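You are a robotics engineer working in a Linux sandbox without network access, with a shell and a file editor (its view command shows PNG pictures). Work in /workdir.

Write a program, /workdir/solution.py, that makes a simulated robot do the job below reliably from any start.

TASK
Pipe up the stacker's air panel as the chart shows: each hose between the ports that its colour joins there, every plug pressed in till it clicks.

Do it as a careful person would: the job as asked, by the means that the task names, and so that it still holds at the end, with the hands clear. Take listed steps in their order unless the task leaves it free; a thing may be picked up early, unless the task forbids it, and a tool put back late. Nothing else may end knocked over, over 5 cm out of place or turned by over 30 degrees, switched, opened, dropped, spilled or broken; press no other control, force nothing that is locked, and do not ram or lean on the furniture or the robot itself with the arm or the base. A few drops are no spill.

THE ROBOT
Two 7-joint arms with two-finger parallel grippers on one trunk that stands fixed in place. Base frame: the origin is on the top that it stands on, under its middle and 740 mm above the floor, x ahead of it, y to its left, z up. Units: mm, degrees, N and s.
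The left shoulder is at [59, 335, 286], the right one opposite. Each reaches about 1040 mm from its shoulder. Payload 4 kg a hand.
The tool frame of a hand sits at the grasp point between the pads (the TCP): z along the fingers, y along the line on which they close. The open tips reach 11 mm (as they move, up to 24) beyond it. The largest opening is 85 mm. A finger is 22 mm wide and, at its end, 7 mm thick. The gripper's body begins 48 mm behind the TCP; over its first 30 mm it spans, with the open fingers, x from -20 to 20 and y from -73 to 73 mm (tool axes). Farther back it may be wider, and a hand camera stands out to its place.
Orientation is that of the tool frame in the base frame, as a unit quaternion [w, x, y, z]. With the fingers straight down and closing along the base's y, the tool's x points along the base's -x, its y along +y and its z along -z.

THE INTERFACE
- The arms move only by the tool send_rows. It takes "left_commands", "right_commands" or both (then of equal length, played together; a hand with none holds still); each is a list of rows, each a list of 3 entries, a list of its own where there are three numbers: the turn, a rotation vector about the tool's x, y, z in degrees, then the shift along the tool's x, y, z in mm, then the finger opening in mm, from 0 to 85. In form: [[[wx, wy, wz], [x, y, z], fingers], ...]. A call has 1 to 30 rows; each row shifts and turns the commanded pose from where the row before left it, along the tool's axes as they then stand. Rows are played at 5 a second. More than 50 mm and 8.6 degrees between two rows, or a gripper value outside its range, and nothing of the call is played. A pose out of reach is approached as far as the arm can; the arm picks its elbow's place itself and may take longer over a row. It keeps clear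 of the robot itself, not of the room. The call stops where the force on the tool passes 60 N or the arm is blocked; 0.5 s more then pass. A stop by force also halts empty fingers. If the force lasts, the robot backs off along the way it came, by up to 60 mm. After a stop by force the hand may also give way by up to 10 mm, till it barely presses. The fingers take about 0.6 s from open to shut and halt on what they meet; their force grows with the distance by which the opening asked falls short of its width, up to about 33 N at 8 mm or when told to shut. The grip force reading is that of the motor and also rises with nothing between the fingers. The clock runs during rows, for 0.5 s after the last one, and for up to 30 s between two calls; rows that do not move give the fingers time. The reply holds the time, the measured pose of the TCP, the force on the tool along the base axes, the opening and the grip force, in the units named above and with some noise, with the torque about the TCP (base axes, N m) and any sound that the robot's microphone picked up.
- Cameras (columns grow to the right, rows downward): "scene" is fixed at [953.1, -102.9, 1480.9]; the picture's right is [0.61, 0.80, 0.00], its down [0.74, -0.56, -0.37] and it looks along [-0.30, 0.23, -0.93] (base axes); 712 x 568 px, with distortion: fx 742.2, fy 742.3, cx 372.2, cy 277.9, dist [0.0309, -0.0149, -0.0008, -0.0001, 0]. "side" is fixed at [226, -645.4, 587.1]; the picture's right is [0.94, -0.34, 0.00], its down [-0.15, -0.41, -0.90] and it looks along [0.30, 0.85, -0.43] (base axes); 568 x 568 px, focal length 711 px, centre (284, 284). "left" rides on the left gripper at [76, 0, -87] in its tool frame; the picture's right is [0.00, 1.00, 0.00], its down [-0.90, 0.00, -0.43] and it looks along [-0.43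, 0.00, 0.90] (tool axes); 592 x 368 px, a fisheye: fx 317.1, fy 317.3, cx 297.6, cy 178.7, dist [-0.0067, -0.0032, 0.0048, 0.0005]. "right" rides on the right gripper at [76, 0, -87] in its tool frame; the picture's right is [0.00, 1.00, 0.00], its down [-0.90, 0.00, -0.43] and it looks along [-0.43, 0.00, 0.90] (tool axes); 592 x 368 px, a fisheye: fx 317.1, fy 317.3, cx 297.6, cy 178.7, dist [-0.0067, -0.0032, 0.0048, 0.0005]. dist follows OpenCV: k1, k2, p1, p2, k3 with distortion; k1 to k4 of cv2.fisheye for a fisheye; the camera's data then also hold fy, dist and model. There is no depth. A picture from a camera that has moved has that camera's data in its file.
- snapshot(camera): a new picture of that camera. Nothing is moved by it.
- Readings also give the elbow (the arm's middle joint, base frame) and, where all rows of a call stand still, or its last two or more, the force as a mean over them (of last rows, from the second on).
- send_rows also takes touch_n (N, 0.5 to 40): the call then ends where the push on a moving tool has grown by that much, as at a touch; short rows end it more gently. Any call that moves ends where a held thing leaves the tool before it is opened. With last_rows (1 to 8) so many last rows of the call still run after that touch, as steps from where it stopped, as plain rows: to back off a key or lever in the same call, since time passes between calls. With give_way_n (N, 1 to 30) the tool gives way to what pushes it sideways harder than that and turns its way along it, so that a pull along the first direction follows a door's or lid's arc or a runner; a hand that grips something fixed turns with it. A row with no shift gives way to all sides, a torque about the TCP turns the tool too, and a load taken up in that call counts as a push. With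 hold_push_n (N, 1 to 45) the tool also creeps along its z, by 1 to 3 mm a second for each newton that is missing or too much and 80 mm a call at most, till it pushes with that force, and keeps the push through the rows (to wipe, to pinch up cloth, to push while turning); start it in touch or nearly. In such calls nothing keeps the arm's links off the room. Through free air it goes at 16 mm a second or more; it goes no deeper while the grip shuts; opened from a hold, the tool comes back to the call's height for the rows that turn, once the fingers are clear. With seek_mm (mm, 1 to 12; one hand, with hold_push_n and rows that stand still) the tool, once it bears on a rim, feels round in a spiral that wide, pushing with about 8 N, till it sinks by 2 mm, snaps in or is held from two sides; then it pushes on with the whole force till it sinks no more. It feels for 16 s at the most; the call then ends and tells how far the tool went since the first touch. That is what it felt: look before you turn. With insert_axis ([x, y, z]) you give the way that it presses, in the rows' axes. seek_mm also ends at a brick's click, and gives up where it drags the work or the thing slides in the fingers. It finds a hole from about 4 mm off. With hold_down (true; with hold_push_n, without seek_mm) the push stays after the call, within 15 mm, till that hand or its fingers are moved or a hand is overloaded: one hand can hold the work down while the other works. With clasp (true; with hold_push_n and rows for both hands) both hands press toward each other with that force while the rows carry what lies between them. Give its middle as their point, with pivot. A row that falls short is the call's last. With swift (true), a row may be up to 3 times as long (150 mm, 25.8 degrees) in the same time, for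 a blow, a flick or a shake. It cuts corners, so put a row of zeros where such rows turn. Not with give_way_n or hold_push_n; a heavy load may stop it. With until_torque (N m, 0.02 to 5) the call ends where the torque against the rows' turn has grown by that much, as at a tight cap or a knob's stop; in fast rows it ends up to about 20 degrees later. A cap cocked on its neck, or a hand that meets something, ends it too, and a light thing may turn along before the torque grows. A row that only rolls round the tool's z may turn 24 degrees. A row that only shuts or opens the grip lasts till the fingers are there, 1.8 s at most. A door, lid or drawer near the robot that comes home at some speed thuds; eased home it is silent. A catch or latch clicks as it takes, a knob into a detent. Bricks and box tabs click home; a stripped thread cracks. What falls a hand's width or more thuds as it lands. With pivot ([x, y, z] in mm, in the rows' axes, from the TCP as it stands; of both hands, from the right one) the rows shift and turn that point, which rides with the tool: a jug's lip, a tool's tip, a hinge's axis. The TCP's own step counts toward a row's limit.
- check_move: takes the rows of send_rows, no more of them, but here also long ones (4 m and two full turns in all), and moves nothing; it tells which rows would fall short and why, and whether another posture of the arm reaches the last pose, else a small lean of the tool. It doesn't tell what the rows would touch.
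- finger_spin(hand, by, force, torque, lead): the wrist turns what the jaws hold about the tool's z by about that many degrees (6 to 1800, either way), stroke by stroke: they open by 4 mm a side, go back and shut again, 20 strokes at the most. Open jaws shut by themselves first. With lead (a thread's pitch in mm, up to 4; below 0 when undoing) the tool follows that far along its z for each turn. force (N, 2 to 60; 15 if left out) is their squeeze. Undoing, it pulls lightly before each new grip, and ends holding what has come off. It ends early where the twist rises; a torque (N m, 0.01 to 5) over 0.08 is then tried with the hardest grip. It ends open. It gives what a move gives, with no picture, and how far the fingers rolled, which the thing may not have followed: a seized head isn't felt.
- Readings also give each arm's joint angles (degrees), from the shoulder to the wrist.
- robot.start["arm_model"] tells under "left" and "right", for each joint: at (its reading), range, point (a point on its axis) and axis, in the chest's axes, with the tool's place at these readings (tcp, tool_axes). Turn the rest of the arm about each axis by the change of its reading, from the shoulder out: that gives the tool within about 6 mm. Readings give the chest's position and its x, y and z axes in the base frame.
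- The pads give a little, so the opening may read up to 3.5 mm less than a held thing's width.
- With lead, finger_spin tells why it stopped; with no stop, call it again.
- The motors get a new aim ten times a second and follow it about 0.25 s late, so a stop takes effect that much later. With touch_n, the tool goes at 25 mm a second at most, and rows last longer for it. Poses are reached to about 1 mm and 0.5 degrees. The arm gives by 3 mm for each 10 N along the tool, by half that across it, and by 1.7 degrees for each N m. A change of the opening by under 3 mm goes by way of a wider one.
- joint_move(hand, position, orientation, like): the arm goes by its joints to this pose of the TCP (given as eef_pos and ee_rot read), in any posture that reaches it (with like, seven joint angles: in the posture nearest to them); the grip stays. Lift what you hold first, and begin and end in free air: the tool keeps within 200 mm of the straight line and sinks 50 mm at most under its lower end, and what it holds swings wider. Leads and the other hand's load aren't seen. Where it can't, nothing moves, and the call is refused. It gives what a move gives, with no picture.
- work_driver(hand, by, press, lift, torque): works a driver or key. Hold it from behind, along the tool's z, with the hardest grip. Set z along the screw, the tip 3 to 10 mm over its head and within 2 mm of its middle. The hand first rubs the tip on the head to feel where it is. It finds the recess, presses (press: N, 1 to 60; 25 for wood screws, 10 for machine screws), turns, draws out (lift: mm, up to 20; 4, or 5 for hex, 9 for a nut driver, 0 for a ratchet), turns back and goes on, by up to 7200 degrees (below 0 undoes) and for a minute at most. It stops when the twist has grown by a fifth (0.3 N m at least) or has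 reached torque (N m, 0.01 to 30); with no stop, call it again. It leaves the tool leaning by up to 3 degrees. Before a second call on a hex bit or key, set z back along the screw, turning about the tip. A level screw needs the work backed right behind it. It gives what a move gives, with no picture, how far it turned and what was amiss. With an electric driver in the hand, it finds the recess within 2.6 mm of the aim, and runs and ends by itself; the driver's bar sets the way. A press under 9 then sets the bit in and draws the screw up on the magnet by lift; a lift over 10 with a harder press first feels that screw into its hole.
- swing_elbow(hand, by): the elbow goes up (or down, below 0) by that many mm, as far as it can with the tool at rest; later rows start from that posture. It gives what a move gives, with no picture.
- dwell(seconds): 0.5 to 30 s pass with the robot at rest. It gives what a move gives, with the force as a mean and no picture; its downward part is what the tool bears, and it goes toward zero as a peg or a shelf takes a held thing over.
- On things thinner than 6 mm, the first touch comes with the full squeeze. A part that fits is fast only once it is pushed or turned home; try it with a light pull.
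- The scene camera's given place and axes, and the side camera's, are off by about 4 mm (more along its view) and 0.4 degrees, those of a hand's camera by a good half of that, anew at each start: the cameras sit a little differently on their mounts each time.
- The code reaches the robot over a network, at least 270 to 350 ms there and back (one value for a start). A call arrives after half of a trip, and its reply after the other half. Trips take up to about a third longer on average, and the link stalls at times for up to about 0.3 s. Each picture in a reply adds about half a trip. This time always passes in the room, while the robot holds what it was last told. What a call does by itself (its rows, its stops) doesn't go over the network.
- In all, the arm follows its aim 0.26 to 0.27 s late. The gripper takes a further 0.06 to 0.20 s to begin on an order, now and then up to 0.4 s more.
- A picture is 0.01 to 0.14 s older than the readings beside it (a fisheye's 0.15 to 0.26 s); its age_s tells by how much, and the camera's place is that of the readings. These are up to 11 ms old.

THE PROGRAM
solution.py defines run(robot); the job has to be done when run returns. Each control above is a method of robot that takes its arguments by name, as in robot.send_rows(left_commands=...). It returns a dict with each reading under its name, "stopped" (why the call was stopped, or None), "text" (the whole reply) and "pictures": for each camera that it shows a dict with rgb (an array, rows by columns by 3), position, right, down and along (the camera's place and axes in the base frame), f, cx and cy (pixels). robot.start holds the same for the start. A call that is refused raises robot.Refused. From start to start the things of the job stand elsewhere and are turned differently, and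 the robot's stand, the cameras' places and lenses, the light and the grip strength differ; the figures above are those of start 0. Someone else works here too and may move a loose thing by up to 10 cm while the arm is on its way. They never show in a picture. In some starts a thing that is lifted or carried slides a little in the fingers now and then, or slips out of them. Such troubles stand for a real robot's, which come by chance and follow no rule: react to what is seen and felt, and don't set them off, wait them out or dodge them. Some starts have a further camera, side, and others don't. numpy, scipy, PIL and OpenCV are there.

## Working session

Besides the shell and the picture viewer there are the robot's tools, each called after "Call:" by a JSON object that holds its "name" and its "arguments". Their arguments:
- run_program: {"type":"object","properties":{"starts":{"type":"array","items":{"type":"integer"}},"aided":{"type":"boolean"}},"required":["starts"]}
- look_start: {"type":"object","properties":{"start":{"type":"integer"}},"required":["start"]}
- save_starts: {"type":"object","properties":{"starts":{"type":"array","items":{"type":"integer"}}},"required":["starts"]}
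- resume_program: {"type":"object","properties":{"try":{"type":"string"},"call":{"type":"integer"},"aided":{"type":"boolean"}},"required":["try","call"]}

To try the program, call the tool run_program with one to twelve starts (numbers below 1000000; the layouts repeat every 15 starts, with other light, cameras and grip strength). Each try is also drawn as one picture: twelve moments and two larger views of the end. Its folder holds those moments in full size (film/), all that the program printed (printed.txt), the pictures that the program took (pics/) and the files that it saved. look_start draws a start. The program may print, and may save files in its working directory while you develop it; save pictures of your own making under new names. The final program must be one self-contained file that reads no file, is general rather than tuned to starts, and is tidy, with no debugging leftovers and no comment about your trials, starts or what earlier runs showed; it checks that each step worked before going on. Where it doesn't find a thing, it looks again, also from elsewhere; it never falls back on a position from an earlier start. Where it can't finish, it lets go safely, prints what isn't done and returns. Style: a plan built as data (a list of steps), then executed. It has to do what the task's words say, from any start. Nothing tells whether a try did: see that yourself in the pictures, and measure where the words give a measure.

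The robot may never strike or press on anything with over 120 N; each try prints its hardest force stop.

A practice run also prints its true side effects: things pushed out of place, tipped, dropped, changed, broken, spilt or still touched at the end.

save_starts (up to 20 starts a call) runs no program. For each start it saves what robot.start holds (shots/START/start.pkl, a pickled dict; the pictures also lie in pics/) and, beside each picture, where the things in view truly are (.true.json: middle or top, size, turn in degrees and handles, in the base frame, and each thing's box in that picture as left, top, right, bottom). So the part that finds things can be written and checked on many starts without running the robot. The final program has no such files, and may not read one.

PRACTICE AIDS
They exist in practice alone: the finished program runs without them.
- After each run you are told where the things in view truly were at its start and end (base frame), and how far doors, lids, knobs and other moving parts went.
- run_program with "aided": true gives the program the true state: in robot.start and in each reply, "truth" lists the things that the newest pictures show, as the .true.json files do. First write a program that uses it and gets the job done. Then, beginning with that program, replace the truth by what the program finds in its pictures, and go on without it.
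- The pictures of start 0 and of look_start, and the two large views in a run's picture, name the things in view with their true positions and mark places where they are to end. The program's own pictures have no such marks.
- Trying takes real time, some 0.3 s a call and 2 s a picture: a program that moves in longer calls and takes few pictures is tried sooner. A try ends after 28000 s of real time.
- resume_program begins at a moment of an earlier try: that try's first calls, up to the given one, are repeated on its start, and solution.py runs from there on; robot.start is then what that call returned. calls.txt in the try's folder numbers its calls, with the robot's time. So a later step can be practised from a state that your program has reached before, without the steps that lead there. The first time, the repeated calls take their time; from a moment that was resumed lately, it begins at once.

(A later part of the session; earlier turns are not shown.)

View /workdir/dev/m1.png

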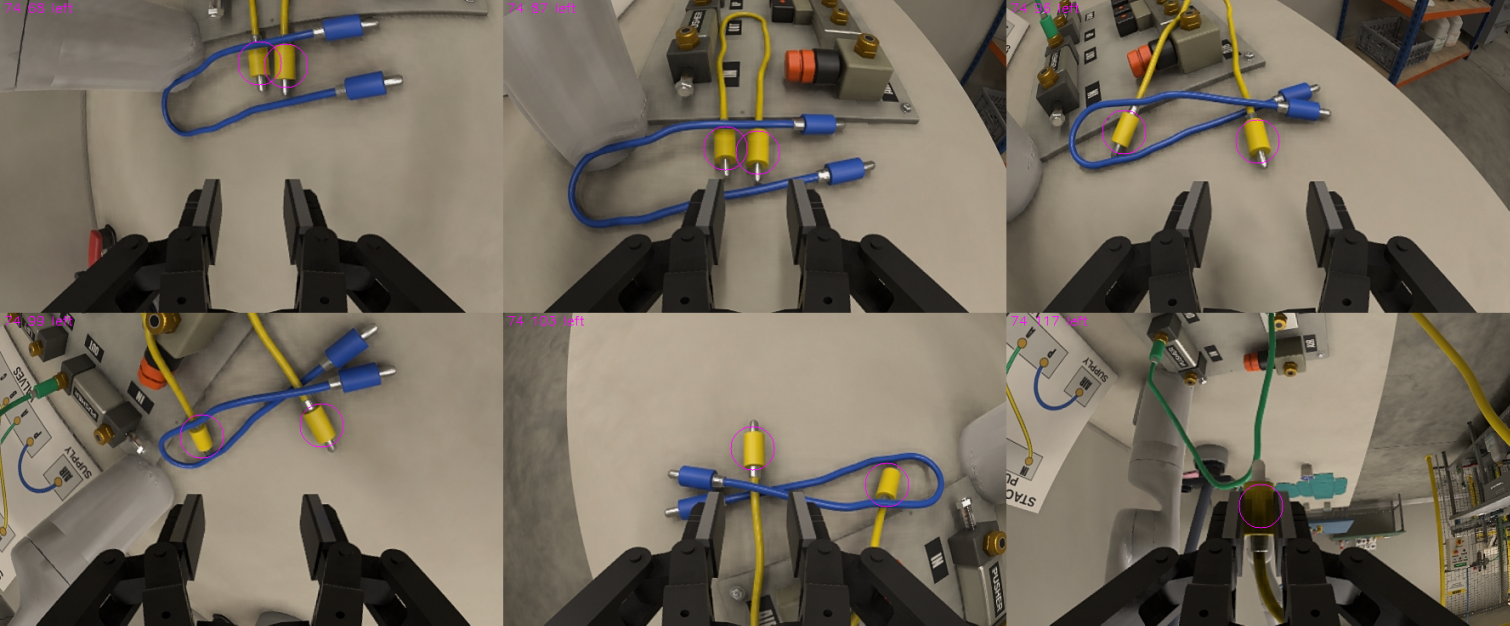

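```bash
cd /workdir/dev; wc -l src/*.py; cat src/80_job.py
```

```text
    45 src/00_head.py
    31 src/05_things.py
   145 src/10_geom.py
   137 src/20_arm.py
   237 src/30_room.py
   152 src/40_view.py
   123 src/45_panel.py
    86 src/48_outline.py
   165 src/50_plugs.py
    69 src/55_seek.py
    86 src/60_rig.py
   216 src/65_route.py
   555 src/70_plan.py
   239 src/75_watch.py
   344 src/80_job.py
  2630 total
# ---------------------------------------------------------------- the job

class Job:
    """Fits the hoses with the hand that the scout uses."""

    def __init__(self, robot):
        self.rig, self.room = Rig(robot), Room()
        self.pilot = Pilot(self.rig, self.room)
        self.planner = Planner(self.rig, self.room, self.pilot)
        self.scout = Scout(self.rig, self.room, self.pilot)
        self.tried = None  # the handling under way, as it was planned
        self.work = None   # the same while the fingers are at the plug, with the grip as it was found to be
        self.misses = dict.fromkeys(COLOURS, 0)   # how often in a row the fingers didn't get a plug
        self.tangles = dict.fromkeys(COLOURS, 0)  # how often a hose was laid down again as it didn't hang free

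    @property
    def hand(self):
        return self.scout.hand

    @property
    def holding(self):
        if self.work is None or self.rig.opening[self.hand] > 0:
            return False
        return (13.5 if self.work.port else 1.5) < self.rig.width(self.hand) < 17.5

    @property
    def held(self):
        """The frame of the plug in the fingers."""
        return self.rig.pose(self.hand) * self.work.grip.inverse()

    def take(self, option):
        """Closes the fingers on a plug, after a last look at it from close by."""
        rig, hand, hose = self.rig, option.hand, self.room.hoses[option.plug.colour]
        self.tried = option
        self.misses[hose.colour] += 1
        self.scout.use(hand)
        if abs(rig.width(hand) - OPENING) > 3:
            rig.stay(hand, opening=OPENING)
        self.pilot.take_stock(hand)
        self.pilot.travel(hand, *option.stands)
        tool = option.start * option.grip
        away = rig.pose(hand).p - tool.p
        if norm(away) > 100 and rig.move(hand, tool.shifted(75 * unit(away)), mm=10, touch_n=8):
            raise Setback(f"the hand met something on its way to the {hose.colour} plug")
        plug = option.plug if option.plug.port else self.last_look(hose, option.plug)
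        place = Pose(plug.middle, frame(plug.axis, option.start.R[:, 0]))
        self.work = replace(option, plug=plug, start=place)
        self.reach_in(place * option.grip, self.planner.openings(hose, plug, place * option.grip))
        rig.stay(hand, opening=0)
        if not self.holding:
            raise Setback(f"the fingers closed to {rig.width(hand):.0f} mm, not on the {hose.colour} plug")
        self.misses[hose.colour] = 0
        inside, flat = rig.pose(hand).inverse() * place, np.array([1, 0, 1])
        self.work.grip = Pose(inside.p * flat, frame(inside.R[:, 2] * flat, inside.R[:, 0] * flat)).inverse()

    def last_look(self, hose, expected):
        """The plug as it is seen now; one that hangs from an arch may be hidden, as long as it isn't seen elsewhere."""
        seen = self.scout.refresh(hose)
        plug = min(seen, key=lambda plug: norm(plug.middle - expected.middle), default=None)
        if (plug and norm(plug.middle - expected.middle) < 14 and angle_between(plug.axis, expected.axis) < 16
                and (len(plug.views) > 1 or plug.flat)):
            return plug
        if hose.seated and not any(plug.match > CLEAR_MATCH for plug in seen):
            hose.plugs = hose.seated + [expected]
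            return expected
        raise Setback(f"the {hose.colour} plug isn't where it was")

    def reach_in(self, tool, openings):
        """Brings the open fingers round a plug, with one opening after the other till they get there."""
        rig, hand = self.rig, self.hand
        near = tool.shifted(22 * unit(rig.pose(hand).p - tool.p))
        for opening in openings:
            if not rig.move(hand, near, mm=8, opening=opening, touch_n=12):
                rig.move(hand, tool, mm=4, touch_n=6 if opening == OPENING else 10)
            if norm(rig.pose(hand).p - tool.p) < 4.3:
                return
        raise Setback(f"the fingers met something on their way to the {self.work.plug.colour} plug")

    def carry(self, *frames, **options):
        """Takes the held plug straight through these frames."""
        stopped = self.rig.move(self.hand, *(pose * self.work.grip for pose in frames), **options)
        if stopped or not self.holding:
            raise Setback(f"carrying the {self.work.plug.colour} plug failed: {stopped or 'it left the fingers'}")

    def fly(self, goal, **lifts):
        """Takes the held plug, with the whole hose hanging from it, to high over this frame."""
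        self.pilot.take_stock(self.hand, self.work.plug.colour)
        self.pilot.travel(self.hand, *self.planner.over(self.hand, goal * self.work.grip, **lifts), self.planner.load_cost(self.work))
        if not self.holding:
            raise Setback(f"the {self.work.plug.colour} plug left the fingers")

    def turned_for(self, other, reluctance, unease=0):
        """Notes on which side a held first plug's partner is; tells whether that calls for another way to seat it."""
        if other is not None:
            self.work.bend = wrap(bearing(other.middle - self.held.p) - bearing(self.held.R[:, 0]))
        return self.planner.turn_to_land(self.work, reluctance, unease)

    def line_up(self):
        """Brings a first plug to just over its port, turned so that the other plug comes down on free ground."""
        work, colour = self.work, self.work.plug.colour
        self.fly(work.end)
        for _ in range(3):
            hanging = self.scout.hanging(colour, self.held.p)
            if not self.turned_for(hanging, 0.4):
                break
            self.fly(work.end)
        for attempt in range(3):
            above = self.held
            self.carry(work.end.shifted(HOVER * UP), mm=12)
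            landed = self.scout.partner(colour, self.held.p, 0, 90)
            if not hanging and not landed and self.tangles[colour] < 2:
                self.tangles[colour] += 1
                self.carry(above, mm=12)
                raise Setback(f"the other end of the {colour} hose doesn't hang free")
            perched = landed and (landed.middle[2] > 39 or angle_between(landed.axis, -UP) > 28)
            if not landed or not self.turned_for(landed, 6 if attempt < 2 else BLOCKED, 14 * perched):
                break
            self.carry(above, mm=12)
            self.fly(work.end)

    def push_home(self, aim, seek):
        """From just over its port, presses the held plug in at this frame, harder and harder; tells whether it clicked."""
        rig, hand, work, snaps = self.rig, self.hand, self.work, self.rig.snaps

        def height():
            return self.held.p[2] - aim.p[2]

        def hopeful():
            return rig.snaps == snaps and self.holding and norm((self.held.p - aim.p)[:2]) < 10.5

        def press():
            for push in (16, 22, 28):
                if hopeful() and height() > -5:
                    on_rim = height() > (NIPPLE_LENGTH - 3.5 if push == 16 else 5)
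                    rig.press(hand, push, seek if on_rim else None)
            rig.press(hand, 2)

        rig.move(hand, aim.shifted((NIPPLE_LENGTH + 4) * UP) * work.grip, mm=4, touch_n=8)
        rig.move(hand, aim.shifted(3 * UP) * work.grip, mm=2, touch_n=5)
        press()
        if hopeful() and height() < 5:
            self.grip_higher()
            press()
        return rig.snaps > snaps

    def grip_higher(self):
        """Takes a new hold farther up a plug that is nearly home, as the pads may be resting on the port."""
        rig, hand, work = self.rig, self.hand, self.work
        rig.stay(hand, opening=NARROW_OPENING)
        rig.move(hand, work.end.shifted(7 * UP) * work.grip, mm=3, touch_n=8)
        rig.stay(hand, opening=0)
        work.grip = work.end.shifted(2 * UP).inverse() * rig.pose(hand)

    def press_in(self):
        """Seats the plug that is held just over its port, and lets go of it."""
        work, hose = self.work, self.room.hoses[self.work.plug.colour]
        for seek, nearer in ((5, 0), (6, 5), (9, 0)):
            clicked = self.push_home(work.end.shifted(nearer * work.end.R[:, 0]), seek)
            if clicked or not self.holding:
                break
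            self.carry(self.held.shifted(NIPPLE_LENGTH * UP), work.end.shifted(HOVER * UP), mm=3)
        else:
            raise Setback(f"the {hose.colour} plug didn't click into {work.port}")
        plug = self.room.seated(hose.colour, work.port)
        hose.plugs = [plug] + hose.seated if hose.seated else self.planner.hanging(plug, bearing(work.end.R[:, 0]) + work.bend).plugs
        hose.sway = np.zeros((2, 3))
        self.let_go(OPENING)
        if not clicked or self.scout.gaping(self.scout.look(), plug):
            plug.port, plug.match = None, GUESSED
            raise Setback(f"the {hose.colour} plug isn't in {work.port}")

    def set_down(self, end):
        """Lowers the held plug to this frame, or till it rests on something, and lets go of it."""
        self.rig.move(self.hand, end * self.work.grip, mm=4, touch_n=5)
        hose, plug = self.room.hoses[self.work.plug.colour], self.work.plug
        if hose.seated:
            hose.plugs = hose.seated + [Plug(hose.colour, end.p, end.R[:, 2], GUESSED)]
        else:
            lying = Pose(end.p * [1, 1, 0] + SLEEVE_RADIUS * UP, frame(end.R[:, 2] * [1, 1, 0], UP))
            moved = lying * plug.frames(0).inverse()
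            hose.plugs = [Plug(hose.colour, moved.points(p.middle), moved.R @ p.axis, GUESSED) for p in hose.plugs]
            hose.sway = hose.sway @ moved.R.T
            self.planner.staged[hose.colour].append(end.p)
        self.let_go(WIDE_OPENING if plug.lying and not hose.seated else OPENING)

    def let_go(self, opening):
        self.work = self.tried = None
        self.scout.views = []
        self.rig.stay(self.hand, opening=opening)
        self.pilot.back_off(self.hand)

    def shift(self, move):
        self.take(move)
        self.carry(*move.way, mm=12)
        self.set_down(move.end)

    def prepare(self, hose, plan, remedy):
        """Finds a hose's loose plugs and a good way to seat one, first moving it as the remedy says if there is none."""
        for attempt in range(4):
            self.scout.locate(hose)
            option = plan(hose, fussy=attempt < 2)
            if attempt == 3 or option is not None and self.misses[hose.colour] % 4 < 2:
                break
            move = remedy(hose)
            if move is None:
                option = option or plan(hose, fussy=False)
                break
            self.shift(move)
        if option is None:
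            raise Stuck(f"no {hose.colour} plug can be taken as it lies")
        return option

    def seat_first(self, hose):
        self.take(self.prepare(hose, self.planner.first_plug, self.planner.staging))
        self.carry(*self.work.way, mm=15)
        self.line_up()
        self.press_in()

    def seat_second(self, hose):
        self.take(self.prepare(hose, self.planner.second_plug, self.planner.shifting))
        self.carry(self.work.start.shifted(15 * UP), mm=8)
        self.carry(*self.work.way, mm=10, touch_n=9)
        self.press_in()
        fit_sway([self.scout.look(), self.scout.scene()], hose)

    def press_again(self, hose, plug):
        option = self.planner.pressing(hose, plug)
        if option is None:
            raise Stuck(f"the plug in {plug.port} may be unlatched, and can't be reached")
        self.take(option)
        for push in (16, 22, 2):
            self.rig.press(self.hand, push)
        plug.tugged = False
        self.let_go(OPENING)

    def stand_aside(self, hose):
        """Sees to it that the loose plug of a hose that is to wait stands out of the way."""
        self.scout.locate(hose)
        move = self.planner.shifting(hose) if self.planner.badly_placed(hose) else None
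        if move is not None:
            self.shift(move)
            self.scout.locate(hose)

    def fit(self, colour, plugs=2):
        """Goes on with a hose till so many of its plugs are seated."""
        hose = self.room.hoses[colour]
        if self.rig.pops:
            self.scout.check_ports()
        if plugs == 2:
            self.planner.pauses.pop(colour, None)
        if not hose.seated:
            self.seat_first(hose)
        if len(hose.seated) < 2:
            self.seat_second(hose) if plugs == 2 else self.stand_aside(hose)
        for plug in hose.seated:
            if plug.tugged and plugs == 2:
                self.press_again(hose, plug)

    def put_back(self):
        """Takes a held second plug back the way it came."""
        work = self.work
        passed = work.way[:np.argmin([norm(pose.p - self.held.p) for pose in [work.start, *work.way]])]
        if passed:
            self.carry(*passed[::-1], work.start.shifted(HOVER * UP), mm=12)
        self.set_down(work.start)

    def lay_down(self):
        """Lays a hose that is held by one plug on a free part of the bench."""
        work, hose = self.work, self.room.hoses[self.work.plug.colour]
        if norm(self.held.p - work.start.p) < 30:
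            return self.set_down(work.start)
        self.rig.move(self.hand, self.rig.pose(self.hand).shifted(max(0, 170 - self.held.p[2]) * UP), mm=15)
        self.pilot.take_stock(carried=hose.colour)
        shape = self.planner.shape(hose, work.plug)
        for end, _ in self.planner.put_downs(*self.planner.places(work.plug, shape, self.planner.wishes(hose, work.plug)), self.hand, work.grip, 30)[::3]:
            with contextlib.suppress(Unreachable):
                self.fly(end, lifts=(LIFT, 170, 240))
                self.carry(*self.planner.way_down(end, shape), mm=12)
                return self.set_down(end)

    def recover(self):
        """Frees the hand after a setback, and no longer trusts what was known of the hose's loose plugs."""
        if self.tried is None:
            return
        hose, grip = self.room.hoses[self.tried.plug.colour], self.tried.grip
        self.planner.shunned += [self.tried.start * grip] + ([self.work.end * grip] if self.holding else [])
        self.tried = None
        if self.holding and not self.work.plug.port:
            with contextlib.suppress(Setback):
                self.put_back() if hose.seated else self.lay_down()
        if self.holding and not hose.seated:
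            tool = self.rig.pose(self.hand)
            self.rig.move(self.hand, tool.shifted(-tool.p[2] * UP), mm=5, touch_n=4)
        hose.plugs = hose.seated + [Plug(hose.colour, plug.middle, plug.axis, GUESSED) for plug in hose.loose]
        if self.work is not None:
            self.let_go(OPENING)

    def clear_hands(self):
        self.pilot.park(self.hand)


@dataclass
class Step:
    what: str
    action: object
    arguments: tuple = ()
    tries: int = 3


def execute(job, plan):
    """Does the steps in turn, each again after a setback; returns those that stay undone."""
    undone = []
    for step in plan:
        for attempt in itertools.count(1):
            try:
                step.action(*step.arguments)
                break
            except Setback as setback:
                print(f"{step.what}: {setback}")
                with contextlib.suppress(Setback):
                    job.recover()
                if attempt == step.tries or isinstance(setback, Stuck):
                    undone.append(step.what)
                    break
    return undone


def run(robot):
    job = Job(robot)
    scout, hoses = job.scout, job.room.hoses
    for step in [Step("find the panel", scout.find_panel), Step("read the chart", scout.read_chart),
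                 Step("survey the ports", scout.survey_ports), Step("find the hoses", scout.find_hoses)]:
        if execute(job, [step]):
            print(f"Not done: no hose is fitted, as the robot couldn't {step.what}.")
            return
    turns = job.planner.order()
    for _ in range(4):
        execute(job, [Step(f"fit the {colour} hose", job.fit, (colour, plugs), tries=6) for colour, plugs in turns]
                + [Step("check the ports", scout.check_ports)])
        turns = [(colour, 2) for colour, hose in hoses.items() if not hose.fitted]
        if not turns:
            break
    undone = [f"fit the {colour} hose" for colour, _ in turns] + execute(job, [Step("clear the hands", job.clear_hands)])
    print("Not done: " + "; ".join(undone) if undone else "All hoses are in.")
```

```bash
cd /workdir/dev; cat src/70_plan.py
```

```text
# ---------------------------------------------------------------- choosing how to hold and seat a plug

TILTS = np.arange(35.0, 76.0, 10.0)   # of the fingers toward the nipple, from square to the plug
PICK_TILTS = 3                        # of these, so many suit a plug that lies on the bench
ROLLS = np.arange(0.0, 360.0, 15.0)   # the sides of a plug that the hand may come from
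BENDS = (-102.0, 102.0)               # from that side round to the other plug, as a hose hangs if it isn't twisted
NARROW_OPENING, OPENING, WIDE_OPENING = 23.0, 32.0, 48.0
HOVER = NIPPLE_LENGTH + 12.0          # over its seat, where a plug is looked at once more
LIFT = 125.0                          # at which a hose held by one plug hangs free of the bench
HURDLE_GAPS = np.array([12, 30, 55])  # by which a plug's middle may pass over another hose
HASTES = np.array([1, 0.45, 2.2])     # for a plug that turns evenly, early or late on its way
STAGING_COST = 14.0                   # of laying a hose out anew before it is picked up
PAUSE_COST = 3.0                      # of leaving a hose half fitted for a while
HAND_COSTS = np.array([0.0, 2.0])


def grip_pose(tilt, depth, side=1, back=0.0):
    """The tool in a plug's frame; side 1 has the camera at the nipple's end.

    The pads' tips go this deep past the axis and stay 4 mm short of the port, or that much farther back.
    """
    t = np.radians(np.asarray(tilt, float))[..., None]
    z, along = np.cos(t) * [-1, 0, 0] + np.sin(t) * UP, np.sin(t) * [1, 0, 0] + np.cos(t) * UP
    place = np.where(t < 0, -2.0, SLEEVE_HALF - 4 - 22 * np.cos(t)).clip(-9) - np.asarray(back)[..., None]
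    corner = np.multiply.outer(depth, [-1, 0, 0]) + place * UP
    return Pose(corner + np.where(t < 0, -11, 11) * along - 23.5 * z, frame(z, np.asarray(side)[..., None] * along))


def grip_depth(plug):
    return 7.0 if plug.lying else 9.5


def cheapest(costs, most):
    """The indices of the lowest costs that aren't blocked, lowest first."""
    order = np.argsort(costs, None)[:most]
    return zip(*np.unravel_index(order[costs.ravel()[order] < BLOCKED], costs.shape))


def strain(swing, twist):
    """The cost of swinging an arch round its seated plug, and of turning the other plug beyond that."""
    return 3 * (swing / 100) ** 4 + 3 * (twist / 90) ** 2 + 3 * (twist / 110) ** 6


def at_angles(costs, angles):
    """Costs that are given at even steps round the compass, for these angles."""
    return np.interp(angles, np.linspace(0, 360, len(costs), endpoint=False), costs, period=360)


@dataclass
class Handling:
    """One way to take a plug and bring it somewhere."""
    hand: str
    plug: Plug
    start: Pose             # the plug's frame as it is taken
    grip: Pose              # the tool in that frame
    way: list               # the frames that it then passes in straight lines
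    cost: float
    end: Pose               # the plug's frame where it is let go
    port: str = None        # None if it is only set down elsewhere
    bend: float = 0.0       # for a first plug: the compass angle from its frame's x to the other plug
    prospects: dict = None  # for a first plug, by port: the costs of its rolls and of the other plug's landings
    stands: tuple = None    # postures to come in from, with their costs and tool poses


class Planner:
    """Weighs the ways to hold plugs, by hand, tilt and roll, against what is in the way."""

    def __init__(self, rig, room, pilot):
        self.rig, self.room, self.pilot = rig, room, pilot
        self.shunned = []  # tool poses of handlings that failed
        self.staged = {colour: [] for colour in COLOURS}  # where each hose has been laid out
        self.kept = {}
        self.pauses = {}   # for a hose that waits half fitted: its first port, and the hose that is fitted meanwhile

    def hard_cost(self, tools, opening=OPENING):
        """The cost of the hand's nearness to bench, panel, chart and robot."""
        spheres = hand_spheres(opening)
        points = tools.points(spheres[:, :3])
        bench = self.room.bench_gap(points) - spheres[:, 3]
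        pads, rest = bench[..., :PADS].min(-1), bench[..., PADS:].min(-1)
        blocks = np.where(points[..., :PADS, 2] > 16, bench[..., :PADS], np.inf).min(-1)
        far = (self.room.far_gap(points) - spheres[:, 3]).min(-1)
        cost = 2 * shortfall(pads, 3) + 9 * shortfall(blocks, 4) + 10 * shortfall(rest, 14) + 14 * shortfall(far, 45)
        return cost + BLOCKED * ((pads < -1.5) | (rest < 1) | (far < 8))

    @staticmethod
    def soft_cost(tools, cloud, lifts=(45, 90, 145, 205)):
        """The cost of the hand's nearness to hoses at these poses, as it backs off, and above them."""
        spheres = hand_spheres(OPENING)
        ways = [tools.backed(back) for back in (0, 35, 70)] + [tools.shifted(lift * UP) for lift in lifts]
        touch = np.max([cloud.cost(way.points(spheres[:, :3]), spheres[:, 3], 14).clip(0, 30) for way in ways[:4]], 0)
        return touch + snag_cost(np.min([cloud.clearance(way) for way in ways], 0))

    def reach_costs(self, tools):
        """The cost of the best posture of each arm for each pose."""
        costs = np.full((len(HANDS), len(tools.p)), BLOCKED)
        for cost, hand in zip(costs, HANDS):
            index, q = self.rig.arms[hand].postures(tools)
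            np.minimum.at(cost, index, self.pilot.posture_cost(hand, q, hoses=False))
            cost += self.stretch_cost(hand, tools, LIFT + 40).clip(0, 15)
        return costs + HAND_COSTS[:, None]

    def rate(self, tools, own, clouds):
        """Costs by (what is in the way, hand, pose): first what is always there, then each cloud."""
        costs = np.zeros((1 + len(clouds), len(HANDS), len(tools.p)))
        costs[0] = self.hard_cost(tools) + sum(
            8 * shortfall(norm(tools.p - old.p) / 40 + norm(turn_of(old.R.T @ tools.R)) / 50, 1) for old in self.shunned)
        free = np.flatnonzero(costs[0, 0] < BLOCKED)
        costs[0][:, free] += self.reach_costs(tools[free])
        free = np.flatnonzero(costs[0].min(0) < BLOCKED)
        if len(free):
            costs[0][:, free] += self.soft_cost(tools[free], own, [])
            for cost, cloud in zip(costs[1:], clouds):
                cost[:, free] = self.soft_cost(tools[free], cloud)
        return costs

    def holds(self, plug, hose, clouds):
        """The costs of holding this plug of this hose, by (what is in the way, hand, tilt, roll)."""
        tilt, roll = grid(TILTS, ROLLS)
        tools = plug.frames(roll) * grip_pose(tilt, grip_depth(plug))
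        costs = self.rate(tools, Cloud(hose.beads(plug)), clouds)
        costs[0] += np.abs(tilt - 52) / 12 + (4 * (wrap(roll) / 15) ** 2 if plug.middle[2] < 20 and plug.lying else 0)
        return costs.reshape(costs.shape[:2] + (len(TILTS), len(ROLLS)))

    def rough_holds(self, plug, hose):
        """Ways to take a plug, or its hose close to it, only to move it: frames, grips and costs by hand."""
        on_bench = plug.lying and plug.middle[2] < 20
        tilt, side, roll, back = grid([-60, -45, -30, -15, 15, 35, 55], [1, -1], [-12, 0, 12] if on_bench else ROLLS[::2], [0, 18, 38])
        starts, grips = plug.frames(roll), grip_pose(tilt, np.where(back, 5.5 if plug.lying else 8, grip_depth(plug)), side, back)
        costs = self.rate(starts * grips, Cloud(hose.beads(plug)), [self.pilot.cloud]).sum(0)
        costs += np.abs(wrap(roll)) / (4 if on_bench else 40) * plug.lying + 0.5 * (side < 0) + 5 * (back > 0)
        return starts, grips, costs + 20 * ramp(plug.match, 0.65, 0.4)

    def openings(self, hose, plug, tool):
        """The openings with which to try reaching for a plug in turn: a narrow one fits between close neighbours."""
        pads = hand_spheres(OPENING)[:PADS]
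        others = Cloud(self.room.cloud(hose.colour).beads, hose.beads(plug))
        crowded = others.cost(tool.points(pads[:, :3]), pads[:, 3], 3) > 1.5
        return [NARROW_OPENING] if crowded else [OPENING, NARROW_OPENING]

    def hanging(self, seated, azimuth):
        """The hose as it stands when one plug is seated and the arch points this way."""
        place = seated.middle * [1, 1, 0] + ARCH_SPAN * heading(azimuth)
        place = place + (self.room.ground(place) + SLEEVE_HALF + NIPPLE_LENGTH) * UP
        return Hose(seated.colour, [seated, Plug(seated.colour, place, -UP, GUESSED)])

    def landing_costs(self, port):
        """By compass angle from a first plug in this port: the risk that the other one lands on or against something."""
        azimuth, off, span = grid(ROLLS, [-6, 0, 6], ARCH_SPAN + np.array([-9, 0, 9]))
        places = self.room.port(port) * [1, 1, 0] + span[:, None] * heading(azimuth + off) + 31 * UP
        gaps = np.minimum(self.room.bench_gap(places) / 14, self.room.far_gap(places) / 35 + 0.34) - SLEEVE_RADIUS / 14
        return 20 * shortfall(gaps.clip(0), 1).reshape(len(ROLLS), -1).mean(1)

    def load_cost(self, work):
        """A cost for tool poses by what the hose that hangs from the fingers would come near."""
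        room, plug_frame = self.room, work.grip.inverse()
        shape = np.array([(0, 25), (0, -60), (3, -120), (10, -175), (35, -195), (55, -160), (65, -100), (72, -40),
                          (76, 20)]) @ [heading(-work.bend), UP]
        droop = np.array([0, 5, 15, 30, 55, 80, 100, 110, 115])[:, None] * UP

        def cost(tools):
            frames = tools * plug_frame
            points = frames.points(shape) - droop
            gaps = np.minimum(room.bench_gap(points) + 25, room.far_gap(points) - 10).min(-1)
            upset = ramp(frames.R[..., 2, 0], -0.1, -0.7) + ramp(frames.R[..., 2, 2], 0.3, 0.9)
            return (shortfall(gaps.clip(-20), 50) + self.pilot.cloud.cost(points, 20, 35) + 0.7 * upset
                    + 0.6 * ramp(room.edge_gap(points).mean(-1), 90, 0) + 0.15 * ramp(frames.p[..., 2], 150, 500))

        return cost

    def arch(self, colour):
        """The hose as it will stand in the end."""
        return Cloud(Hose(colour, [self.room.seated(colour, port) for port in self.room.hoses[colour].ports]).beads())

    def half_arch(self, colour, port):
        """The hose as it stands with one plug in this port and the other away from the panel's middle."""
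        seated = self.room.seated(colour, port)
        return Cloud(self.hanging(seated, bearing(seated.middle - self.room.panel.points(PANEL_MIDDLE))).beads())

    def landed_costs(self, seated, clouds):
        """The costs of taking a first plug's partner, by (what is in the way, where it lands, hand, tilt, roll)."""
        landings = []
        for azimuth in ROLLS[::2]:
            hose = self.hanging(seated, azimuth)
            costs = self.holds(hose.plugs[1], hose, clouds)
            drop = np.concatenate([hose.curve()[8::2], hose.plugs[1].middle + np.arange(0, 260, 20)[:, None] * UP])
            costs[0] += 12 * shortfall(self.room.far_gap(drop).min(), 45)
            costs[1:] += np.reshape([4 * cloud.cost(drop, 8, 30) for cloud in clouds], (-1, 1, 1, 1))
            landings.append(costs)
        return np.stack(landings, 1)

    def carry_costs(self, a, b, clouds):
        """The costs of bringing that partner to seat b, by (what is in the way, where it lands, hand, tilt, roll, new roll)."""
        share, out = np.array([0.2, 0.5, 0.8]), (b.middle - a.middle) * [1, 1, 0]
        swing = wrap(bearing(out) - ROLLS[::2])[:, None]
        places = (ARCH_SPAN + share * (norm(out) - ARCH_SPAN))[:, None] * heading(ROLLS[::2, None] + share * swing)
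        twist = wrap(ROLLS - ROLLS[:, None] - swing[..., None])
        passed = ROLLS[:, None] + np.multiply.outer(share ** HASTES[:, None], swing[..., None] + twist)
        _, station, landing, _, _ = np.indices(passed.shape, sparse=True)
        passed = np.rint(passed / ROLLS[1]).astype(int) % len(ROLLS)
        held = a.frames(ROLLS) * grip_pose(TILTS[:, None], grip_depth(a))
        costs = []
        for cloud in [Cloud(), *clouds]:
            height = max(130, cloud.hurdle(a.middle, b.middle) + HURDLE_GAPS[0])
            tools = held.shifted(places[:, :, None, None] + (height - a.middle[2]) * UP)
            cost = snag_cost(cloud.clearance(tools)) + [self.stretch_cost(hand, tools, 0) for hand in HANDS]
            costs.append(np.float32(cost.clip(0, 60))[:, landing, station, :, passed].max(1).min(0).transpose(0, 3, 4, 1, 2))
        return np.float32([costs[0] + strain(swing[..., None], twist)[:, None, None]] + [cost - costs[0] for cost in costs[1:]])

    def tables(self, hose, clouds):
        """By first port: the costs of seating the first plug, of taking, carrying and seating the second, and of waiting.

        They are kept while the hoses in the way stay as they are.
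        """
        key = (hose.colour, len(self.shunned), *(cloud.arches.tobytes() for cloud in clouds))
        if key not in self.kept:
            self.kept[key] = {}
            for a, b in itertools.permutations(self.room.seated(hose.colour, port) for port in hose.ports):
                places = a.middle[:2] + ARCH_SPAN * heading(ROLLS)[:, None, :2]
                waiting = [25 * shortfall(norm(places - cloud.arches[:, :2]).min(-1), 130) for cloud in clouds]
                self.kept[key][a.port] = (
                    self.holds(a, Hose(a.colour, [a]), clouds), self.landed_costs(a, clouds), self.carry_costs(a, b, clouds),
                    self.holds(b, Hose(a.colour, [a, b]), clouds), np.array(waiting))

    def prospects(self, tables, present, coming):
        """By first port: the costs of the seating by (hand, tilt, roll), and of all the rest by where the other plug lands.

        Of what is in the way in the tables, some is present all along and some comes between the two plugs.
        """
        result = {}
        for port, (first, *rest, waiting) in tables.items():
            take, carry, second = (np.tensordot([1, *np.add(present, coming)], table, 1) for table in rest)
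            finish = (take[..., None] + carry + second[:, :, None]).min((1, 2, 3, 4)).clip(0, 100)
            result[port] = (np.tensordot([1, *present], first, 1),
                            at_angles(finish, ROLLS) + self.landing_costs(port) + np.dot(coming, waiting))
        return result

    def outlook(self, hose):
        """A hose's prospects as things stand now."""
        port, inner = self.pauses.get(hose.colour, (None, None))
        if inner is None:
            return self.prospects(self.tables(hose, [self.pilot.cloud]), [1], [0])
        prospects = self.prospects(self.tables(hose, [self.pilot.cloud, self.arch(inner)]), [1, 0], [0, 1])
        return {name: (first + 25 * (name != port), finish) for name, (first, finish) in prospects.items()}

    @staticmethod
    def seating_costs(prospects):
        """The cost of the whole hose by (first port, bend, hand, tilt, roll) of the first seating."""
        return np.array([[first + at_angles(finish, ROLLS + bend) for bend in BENDS] for first, finish in prospects.values()])
< truncated lines 251-327 >
...ures(Pose.joined([tool]))[1]
        if not len(q):
            return q, np.zeros(0), tool
        tools, postures, costs = [tool], [q], [np.zeros(len(q))]
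        for lift in lifts:
            tools.append(tool.shifted(lift * UP))
            q, cost = self.pilot.trace(hand, q, tools[-2:])
            postures.append(q)
            costs.append(np.maximum(cost, costs[-1]))
        costs[1] = costs[1] + 6
        return np.concatenate(postures[1:]), np.concatenate(costs[1:]), Pose.joined([t for t in tools[1:] for _ in q])

    def best(self, options, most):
        """The cheapest of the first few handlings once their postures are worked out, or None."""
        best = None
        for tried, option in enumerate(options):
            limit = BLOCKED if best is None else best.cost
            if best is not None and tried >= most:
                break
            if option.cost < limit - 1 and self.complete(option).cost < limit:
                best = option
        return best

    def first_plug(self, hose, fussy):
        """How to seat one plug of a hose that lies loose; None if it can't be or, when fussy, is better laid out anew."""
        self.pilot.take_stock(carried=hose.colour)
        prospects = self.outlook(hose)
        picks, choices = self.pick_costs(hose)
        seatings = self.seating_costs(prospects)
        costs = seatings + picks[..., None]
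        costs[costs > seatings[..., :PICK_TILTS, :].min() + (STAGING_COST if fussy else 60)] = BLOCKED

        def options():
            for i, bend, hand, tilt, roll in cheapest(costs, 40):
                (plug, pick_roll), port = choices[bend, hand, tilt], list(prospects)[i]
                start, seat = plug.frames(pick_roll), self.room.seated(hose.colour, port).frames(ROLLS[roll])
                yield Handling(HANDS[hand], plug, start, grip_pose(TILTS[tilt], grip_depth(plug)), [start.shifted(LIFT * UP)],
                               costs[i, bend, hand, tilt, roll], seat, port, BENDS[bend],
                               {name: (first[hand, tilt], finish) for name, (first, finish) in prospects.items()})

        return self.best(options(), 6)

    def turn_to_land(self, work, reluctance, unease):
        """Chooses a held first plug's port and roll anew for where the other plug is; tells whether they change.

        Reluctance is the cost of any change, unease that of staying about as it is.
        """
        rolls, ports = np.arange(0.0, 360.0, 5.0), list(work.prospects)
        change = np.abs(wrap(rolls - bearing(work.end.R[:, 0])))
        costs = np.array([at_angles(first, rolls) + at_angles(finish, rolls + work.bend) + change / 40 + reluctance * (change > 1)
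                          + (4 + reluctance if port != work.port else unease * shortfall(change, 45))
                          for port, (first, finish) in work.prospects.items()])
        for i, j in cheapest(costs, 30):
            if ports[i] == work.port and change[j] < 1:
                break
            seat = self.room.seated(work.plug.colour, ports[i]).frames(rolls[j])
            if self.over(work.hand, seat * work.grip)[1].min(initial=BLOCKED) < BLOCKED:
                work.port, work.end = ports[i], seat
                return True
        return False

    @staticmethod
    def upright(plug):
        """The least turn that stands a plug on its nipple."""
        return turn(unit(np.cross(plug.axis, -UP)) * angle_between(plug.axis, -UP))

    def second_plug(self, hose, fussy):
        """How to seat the plug that hangs from the arch; None if it can't be or, when fussy, is better stood elsewhere."""
        port = next(port for port in hose.ports if port != hose.seated[0].port)
        self.pilot.take_stock(carried=hose.colour)
        anchor, plug, seated = hose.seated[0], hose.loose[0], self.room.seated(hose.colour, port)
        takes = self.holds(plug, hose, [self.pilot.cloud]).sum(0)
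        seats = self.holds(seated, Hose(hose.colour, [anchor, seated]), [self.pilot.cloud]).sum(0)
        starts, ends = plug.frames(ROLLS), seated.frames(ROLLS)
        swing = wrap(bearing(seated.middle - anchor.middle) - bearing(plug.middle - anchor.middle))
        twist = wrap(ROLLS - bearing(apply(self.upright(plug), starts.R[..., 0]))[:, None] - swing)
        costs = takes[..., None] + seats[:, :, None] + strain(swing, twist)
        if fussy and costs.min() > self.finish_costs(hose).min() + takes.min().clip(0, 5) + 2 * STAGING_COST:
            return None

        def options():
            for hand, tilt, i, j in cheapest(costs, 60):
                grip = grip_pose(TILTS[tilt], grip_depth(plug))
                way, cost = self.way_round(HANDS[hand], anchor, starts[i], ends[j], swing + twist[i, j], grip)
                yield Handling(HANDS[hand], plug, starts[i], grip, way, costs[hand, tilt, i, j] + cost, ends[j], port)

        return self.best(options(), 14)

    def pressing(self, hose, plug):
        """How to take a seated plug to press it once more, or None."""
        self.pilot.take_stock(carried=hose.colour)
        costs, seats = self.holds(plug, hose, [self.pilot.cloud]).sum(0), plug.frames(ROLLS)
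        return self.best((Handling(HANDS[hand], plug, seats[roll], grip_pose(TILTS[tilt], grip_depth(plug), back=3), [seats[roll]],
                                   costs[hand, tilt, roll], seats[roll], plug.port) for hand, tilt, roll in cheapest(costs, 30)), 6)

    def finish_costs(self, hose):
        """The cost of seating a hose's second plug, by the compass angle at which it would stand from the first."""
        return self.outlook(hose)[hose.seated[0].port][1]

    def badly_placed(self, hose):
        """Whether the plug that hangs from the arch is worth standing elsewhere."""
        self.pilot.take_stock(carried=hose.colour)
        costs = self.finish_costs(hose)
        return at_angles(costs, bearing(hose.loose[0].middle - hose.seated[0].middle)) > costs.min() + 1.5 * STAGING_COST

    def shifting(self, hose):
        """How to take the plug that hangs from the arch out of a bad place and stand it in a better one, or None."""
        self.pilot.take_stock(carried=hose.colour)
        anchor, plug = hose.seated[0], hose.loose[0]
        swings = wrap(ROLLS - bearing(plug.middle - anchor.middle))
        landings = self.finish_costs(hose) + np.abs(swings) / 15
        starts, grips, takes = self.rough_holds(plug, hose)
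        options = []
        for (hand, i), (j,) in itertools.product(cheapest(takes, 6), cheapest(landings, 3)):
            yaws = swings[j] + np.array([0, -40, 40])
            ends = Pose(np.tile(self.hanging(anchor, ROLLS[j]).plugs[1].middle, (len(yaws), 1)),
                        spin(UP, yaws) @ self.upright(plug) @ starts.R[i])
            costs = self.rate(ends * grips[i], Cloud(), [self.pilot.cloud]).sum(0)[hand] + [0, 3, 3]
            for k, in cheapest(costs, 1):
                way, cost = self.way_round(HANDS[hand], anchor, starts[i], ends[k], yaws[k], grips[i])
                options.append(Handling(HANDS[hand], plug, starts[i], grips[i], way, takes[hand, i] + landings[j] + costs[k] + cost, ends[k]))
        return self.best(sorted(options, key=lambda option: option.cost), 6)

    def way_round(self, hand, anchor, start, seat, yaw, grip):
        """The best way for a plug round the hose's seated end to just over its new seat, and its cost."""
        share, spheres, others = np.linspace(0, 1, 7), hand_spheres(16), self.pilot.cloud
        own = Cloud(Hose(anchor.colour, [anchor]).beads(anchor), Hose(anchor.colour, [anchor]).beads()[:30])
        out = [(pose.p - anchor.middle) * [1, 1, 0] for pose in (start, seat)]
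        angle = bearing(out[0]) + share * wrap(bearing(out[1]) - bearing(out[0]))
        tipped = turn(ramp(share, -0.1, 0.6)[:, None] * turn_of(turn(-yaw * UP) @ seat.R @ start.R.T)) @ start.R
        best, hurdle = (None, np.inf), others.hurdle(anchor.middle, seat.p)
        heights = hurdle + HURDLE_GAPS if hurdle > 100 else [115, 160, 205, 245, 280]
        for height, bulge, haste, ends in zip(*grid(heights, [0, -25, 45, 90], HASTES, [0.85, 0.55])):
            radius = norm(out[0]) + share * (norm(out[1]) - norm(out[0])) + bulge * np.sin(np.pi * share)
            level = np.maximum(height * np.array([ends, ends + 0.3, 1, 1, 1, ends + 0.3, ends]).clip(0, 1), max(start.p[2], seat.p[2]) + 40)
            taut = np.hypot(radius, 1.25 * (level - anchor.middle[2])).max()
            cost = 15 * ramp(taut, 240, 320) ** 2 + height / 200 + abs(bulge) / 200 + 0.5 * (haste != 1) + 1.5 * (ends < 0.8)
            if taut > 320 or cost > best[1]:
                continue
            places = anchor.middle * [1, 1, 0] + radius[:, None] * heading(angle) + level[:, None] * UP
            way = [Pose(p, R) for p, R in zip(places, spin(UP, yaw * share ** haste) @ tipped)] + [seat.shifted(HOVER * UP)]
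            frames = steps_through([start, *way], 22, 15)[1:]
            tools = frames * grip
            points = tools.points(spheres[:, :3])
            touch = (2 * others.cost(frames.points([[0, 0, s] for s in (20, 0, -25, -60)]), 7, 25)
                     + sum(cloud.cost(points, spheres[:, 3], 14) + snag_cost(cloud.clearance(tools)) for cloud in (others, own)))
            cost += touch.max() + self.hard_cost(tools[2:], 16).max() + self.stretch_cost(hand, tools, 0).max()
            best = min(best, (way, cost), key=lambda found: found[1])
        return best

    @staticmethod
    def shape(hose, plug):
        """Points of a loose hose in the frame of one of its plugs, flattened as it would lie."""
        points = np.concatenate([hose.curve()[::3]] + [p.at(np.array([22, -12])) for p in hose.plugs])
        return plug.frames(0).local(points) * [0, 1, 1]

    def wishes(self, hose, plug):
        """The best ways to pick a loose hose up: the hand, the tool's pose in this plug's frame and the cost of the rest."""
        costs = self.seating_costs(self.outlook(hose)).min((0, 4))[..., :PICK_TILTS]
        wishes = []
        for end in hose.plugs:
            place = plug.frames(0).inverse() * end.frames(0)
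            place = Pose(place.p * [0, 1, 1], frame(place.R[:, 2] * [0, 1, 1], [1, 0, 0]))
            wishes += [(HANDS[hand], place * grip_pose(TILTS[tilt], 7.0), costs[hose.side(end), hand, tilt] + 6 * (end is not plug))
                       for hand, tilt in np.ndindex(costs.shape[1:])]
        wishes.sort(key=lambda wish: wish[2])
        return [wish for wish in wishes[:6] if wish[2] < wishes[0][2] + 20]

    def places(self, plug, shape, wishes):
        """Frames in which this plug could lie on the bench to be picked up well, and their costs."""
        x, y, yaw = grid(np.arange(-390, 391, 30), np.arange(-390, 391, 30), ROLLS)
        frames = Pose(plug.middle * [1, 1, 0] + np.stack([x, y, SLEEVE_RADIUS + 0 * x], -1), frame(heading(yaw), UP))
        points = frames.points(shape) * [1, 1, 0] + SLEEVE_RADIUS * UP
        outside = self.room.outside(points).max(-1)
        frames, points, outside = (v[outside < 40] for v in (frames, points, outside))
        body = frames.points([[0, 0, 24], [0, 0, 0], [0, 0, -35]])
        ground = self.room.ground(frames.points([(0, y, z) for y in (-28, 28) for z in (-35, 0, 35)]))
        costs = (4 * ramp(outside, 0, 40) + 10 * shortfall(self.room.bench_gap(points + 22 * UP).min(-1), 24)
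                 + 20 * shortfall(self.room.far_gap(points).min(-1), 50) + self.pilot.cloud.cost(points, 4, 20).clip(0, 4)
                 + 8 * self.pilot.cloud.cost(body, 10, 25) + 12 * shortfall(self.room.edge_gap(points).min(-1) - 15, 45)
                 + BLOCKED * (self.room.edge_gap(points).min(-1) < 25) + BLOCKED * (ground.max(-1) > 0))
        costs += norm(frames.p - plug.middle) / 80 + angle_between(frames.R[..., 2], plug.axis) / 60
        costs += sum(7 * shortfall(norm(frames.p - place), 300) for place in self.staged[plug.colour])
        rest = np.array([cost + 2 * self.stretch_cost(hand, frames * tool) for hand, tool, cost in wishes])
        keep = np.argsort(costs + rest.min(0))[:400]
        frames, costs = frames[keep], costs[keep] + np.min(
            [cost[keep] + 2 * self.rate(frames[keep] * tool, Cloud(), [self.pilot.cloud]).sum(0)[HANDS.index(hand)]
             for (hand, tool, _), cost in zip(wishes, rest)], 0)
        return frames[costs < BLOCKED], costs[costs < BLOCKED]

    def stretch_cost(self, hand, tools, lift=LIFT):
        """A quick estimate of how far an arm must stretch to reach these poses and lift from them."""
        spare = np.minimum(self.rig.arms[hand].spare(tools), self.rig.arms[hand].spare(tools.shifted(lift * UP)))
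        return 7 * shortfall(spare, 60) + BLOCKED * (spare < LEAST_SPARE)

    def put_downs(self, frames, costs, hand, grip, most):
        """The best frames in which to let a plug go at these places, its nipple dipped if need be, with their costs."""
        place, dip = grid(np.arange(len(costs)), [0, 15, 30])
        ends = frames[place] * Pose(dip[:, None] * [0.27, 0, 0], spin(np.array([0, -1.0, 0]), dip))
        total = costs[place] + dip / 15 + self.stretch_cost(hand, ends * grip)
        keep = np.argsort(total)[:200]
        total = total[keep] + self.rate(ends[keep] * grip, Cloud(), [self.pilot.cloud]).sum(0)[HANDS.index(hand)]
        return [(ends[keep[i]], total[i]) for i, in cheapest(total, most)]

    @staticmethod
    def way_down(end, shape):
        """A way down to the bench that lands the drooping other plug first and then draws away from it."""
        return [end.shifted(55 * UP + 25 * np.sign(shape[:, 1].sum()) * end.R[:, 1]), end.shifted(14 * UP)]

    def staging(self, hose):
        """How to lay a hose out anew so that it can be picked up at a useful tilt, or None."""
        self.pilot.take_stock(carried=hose.colour)
        options = []
        for plug in hose.plugs:
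            shape = self.shape(hose, plug)
            starts, grips, takes = self.rough_holds(plug, hose)
            frames, costs = self.places(plug, shape, self.wishes(hose, plug))
            costs += 15 * shortfall(norm(frames.p - plug.middle) + angle_between(frames.R[..., 2], plug.axis), 90)
            for hand, i in cheapest(takes, 5 if len(costs) else 0):
                for end, cost in self.put_downs(frames, costs, HANDS[hand], grips[i], 3):
                    lift = (LIFT + self.room.ground(line(starts.p[i], end.p, 12)).max()) * UP
                    way = [starts[i].shifted(lift), end.shifted(lift)]
                    swept = steps_through(way, 30, 12).points(shape) - 35 * UP
                    cost += 2 * self.pilot.cloud.cost(swept, 8, 25).max() + 10 * shortfall(self.room.far_gap(swept).min(), 35)
                    options.append(Handling(HANDS[hand], plug, starts[i], grips[i], way + self.way_down(end, shape),
                                            takes[hand, i] + cost, end))
        return self.best(sorted(options, key=lambda option: option.cost), 6)
```

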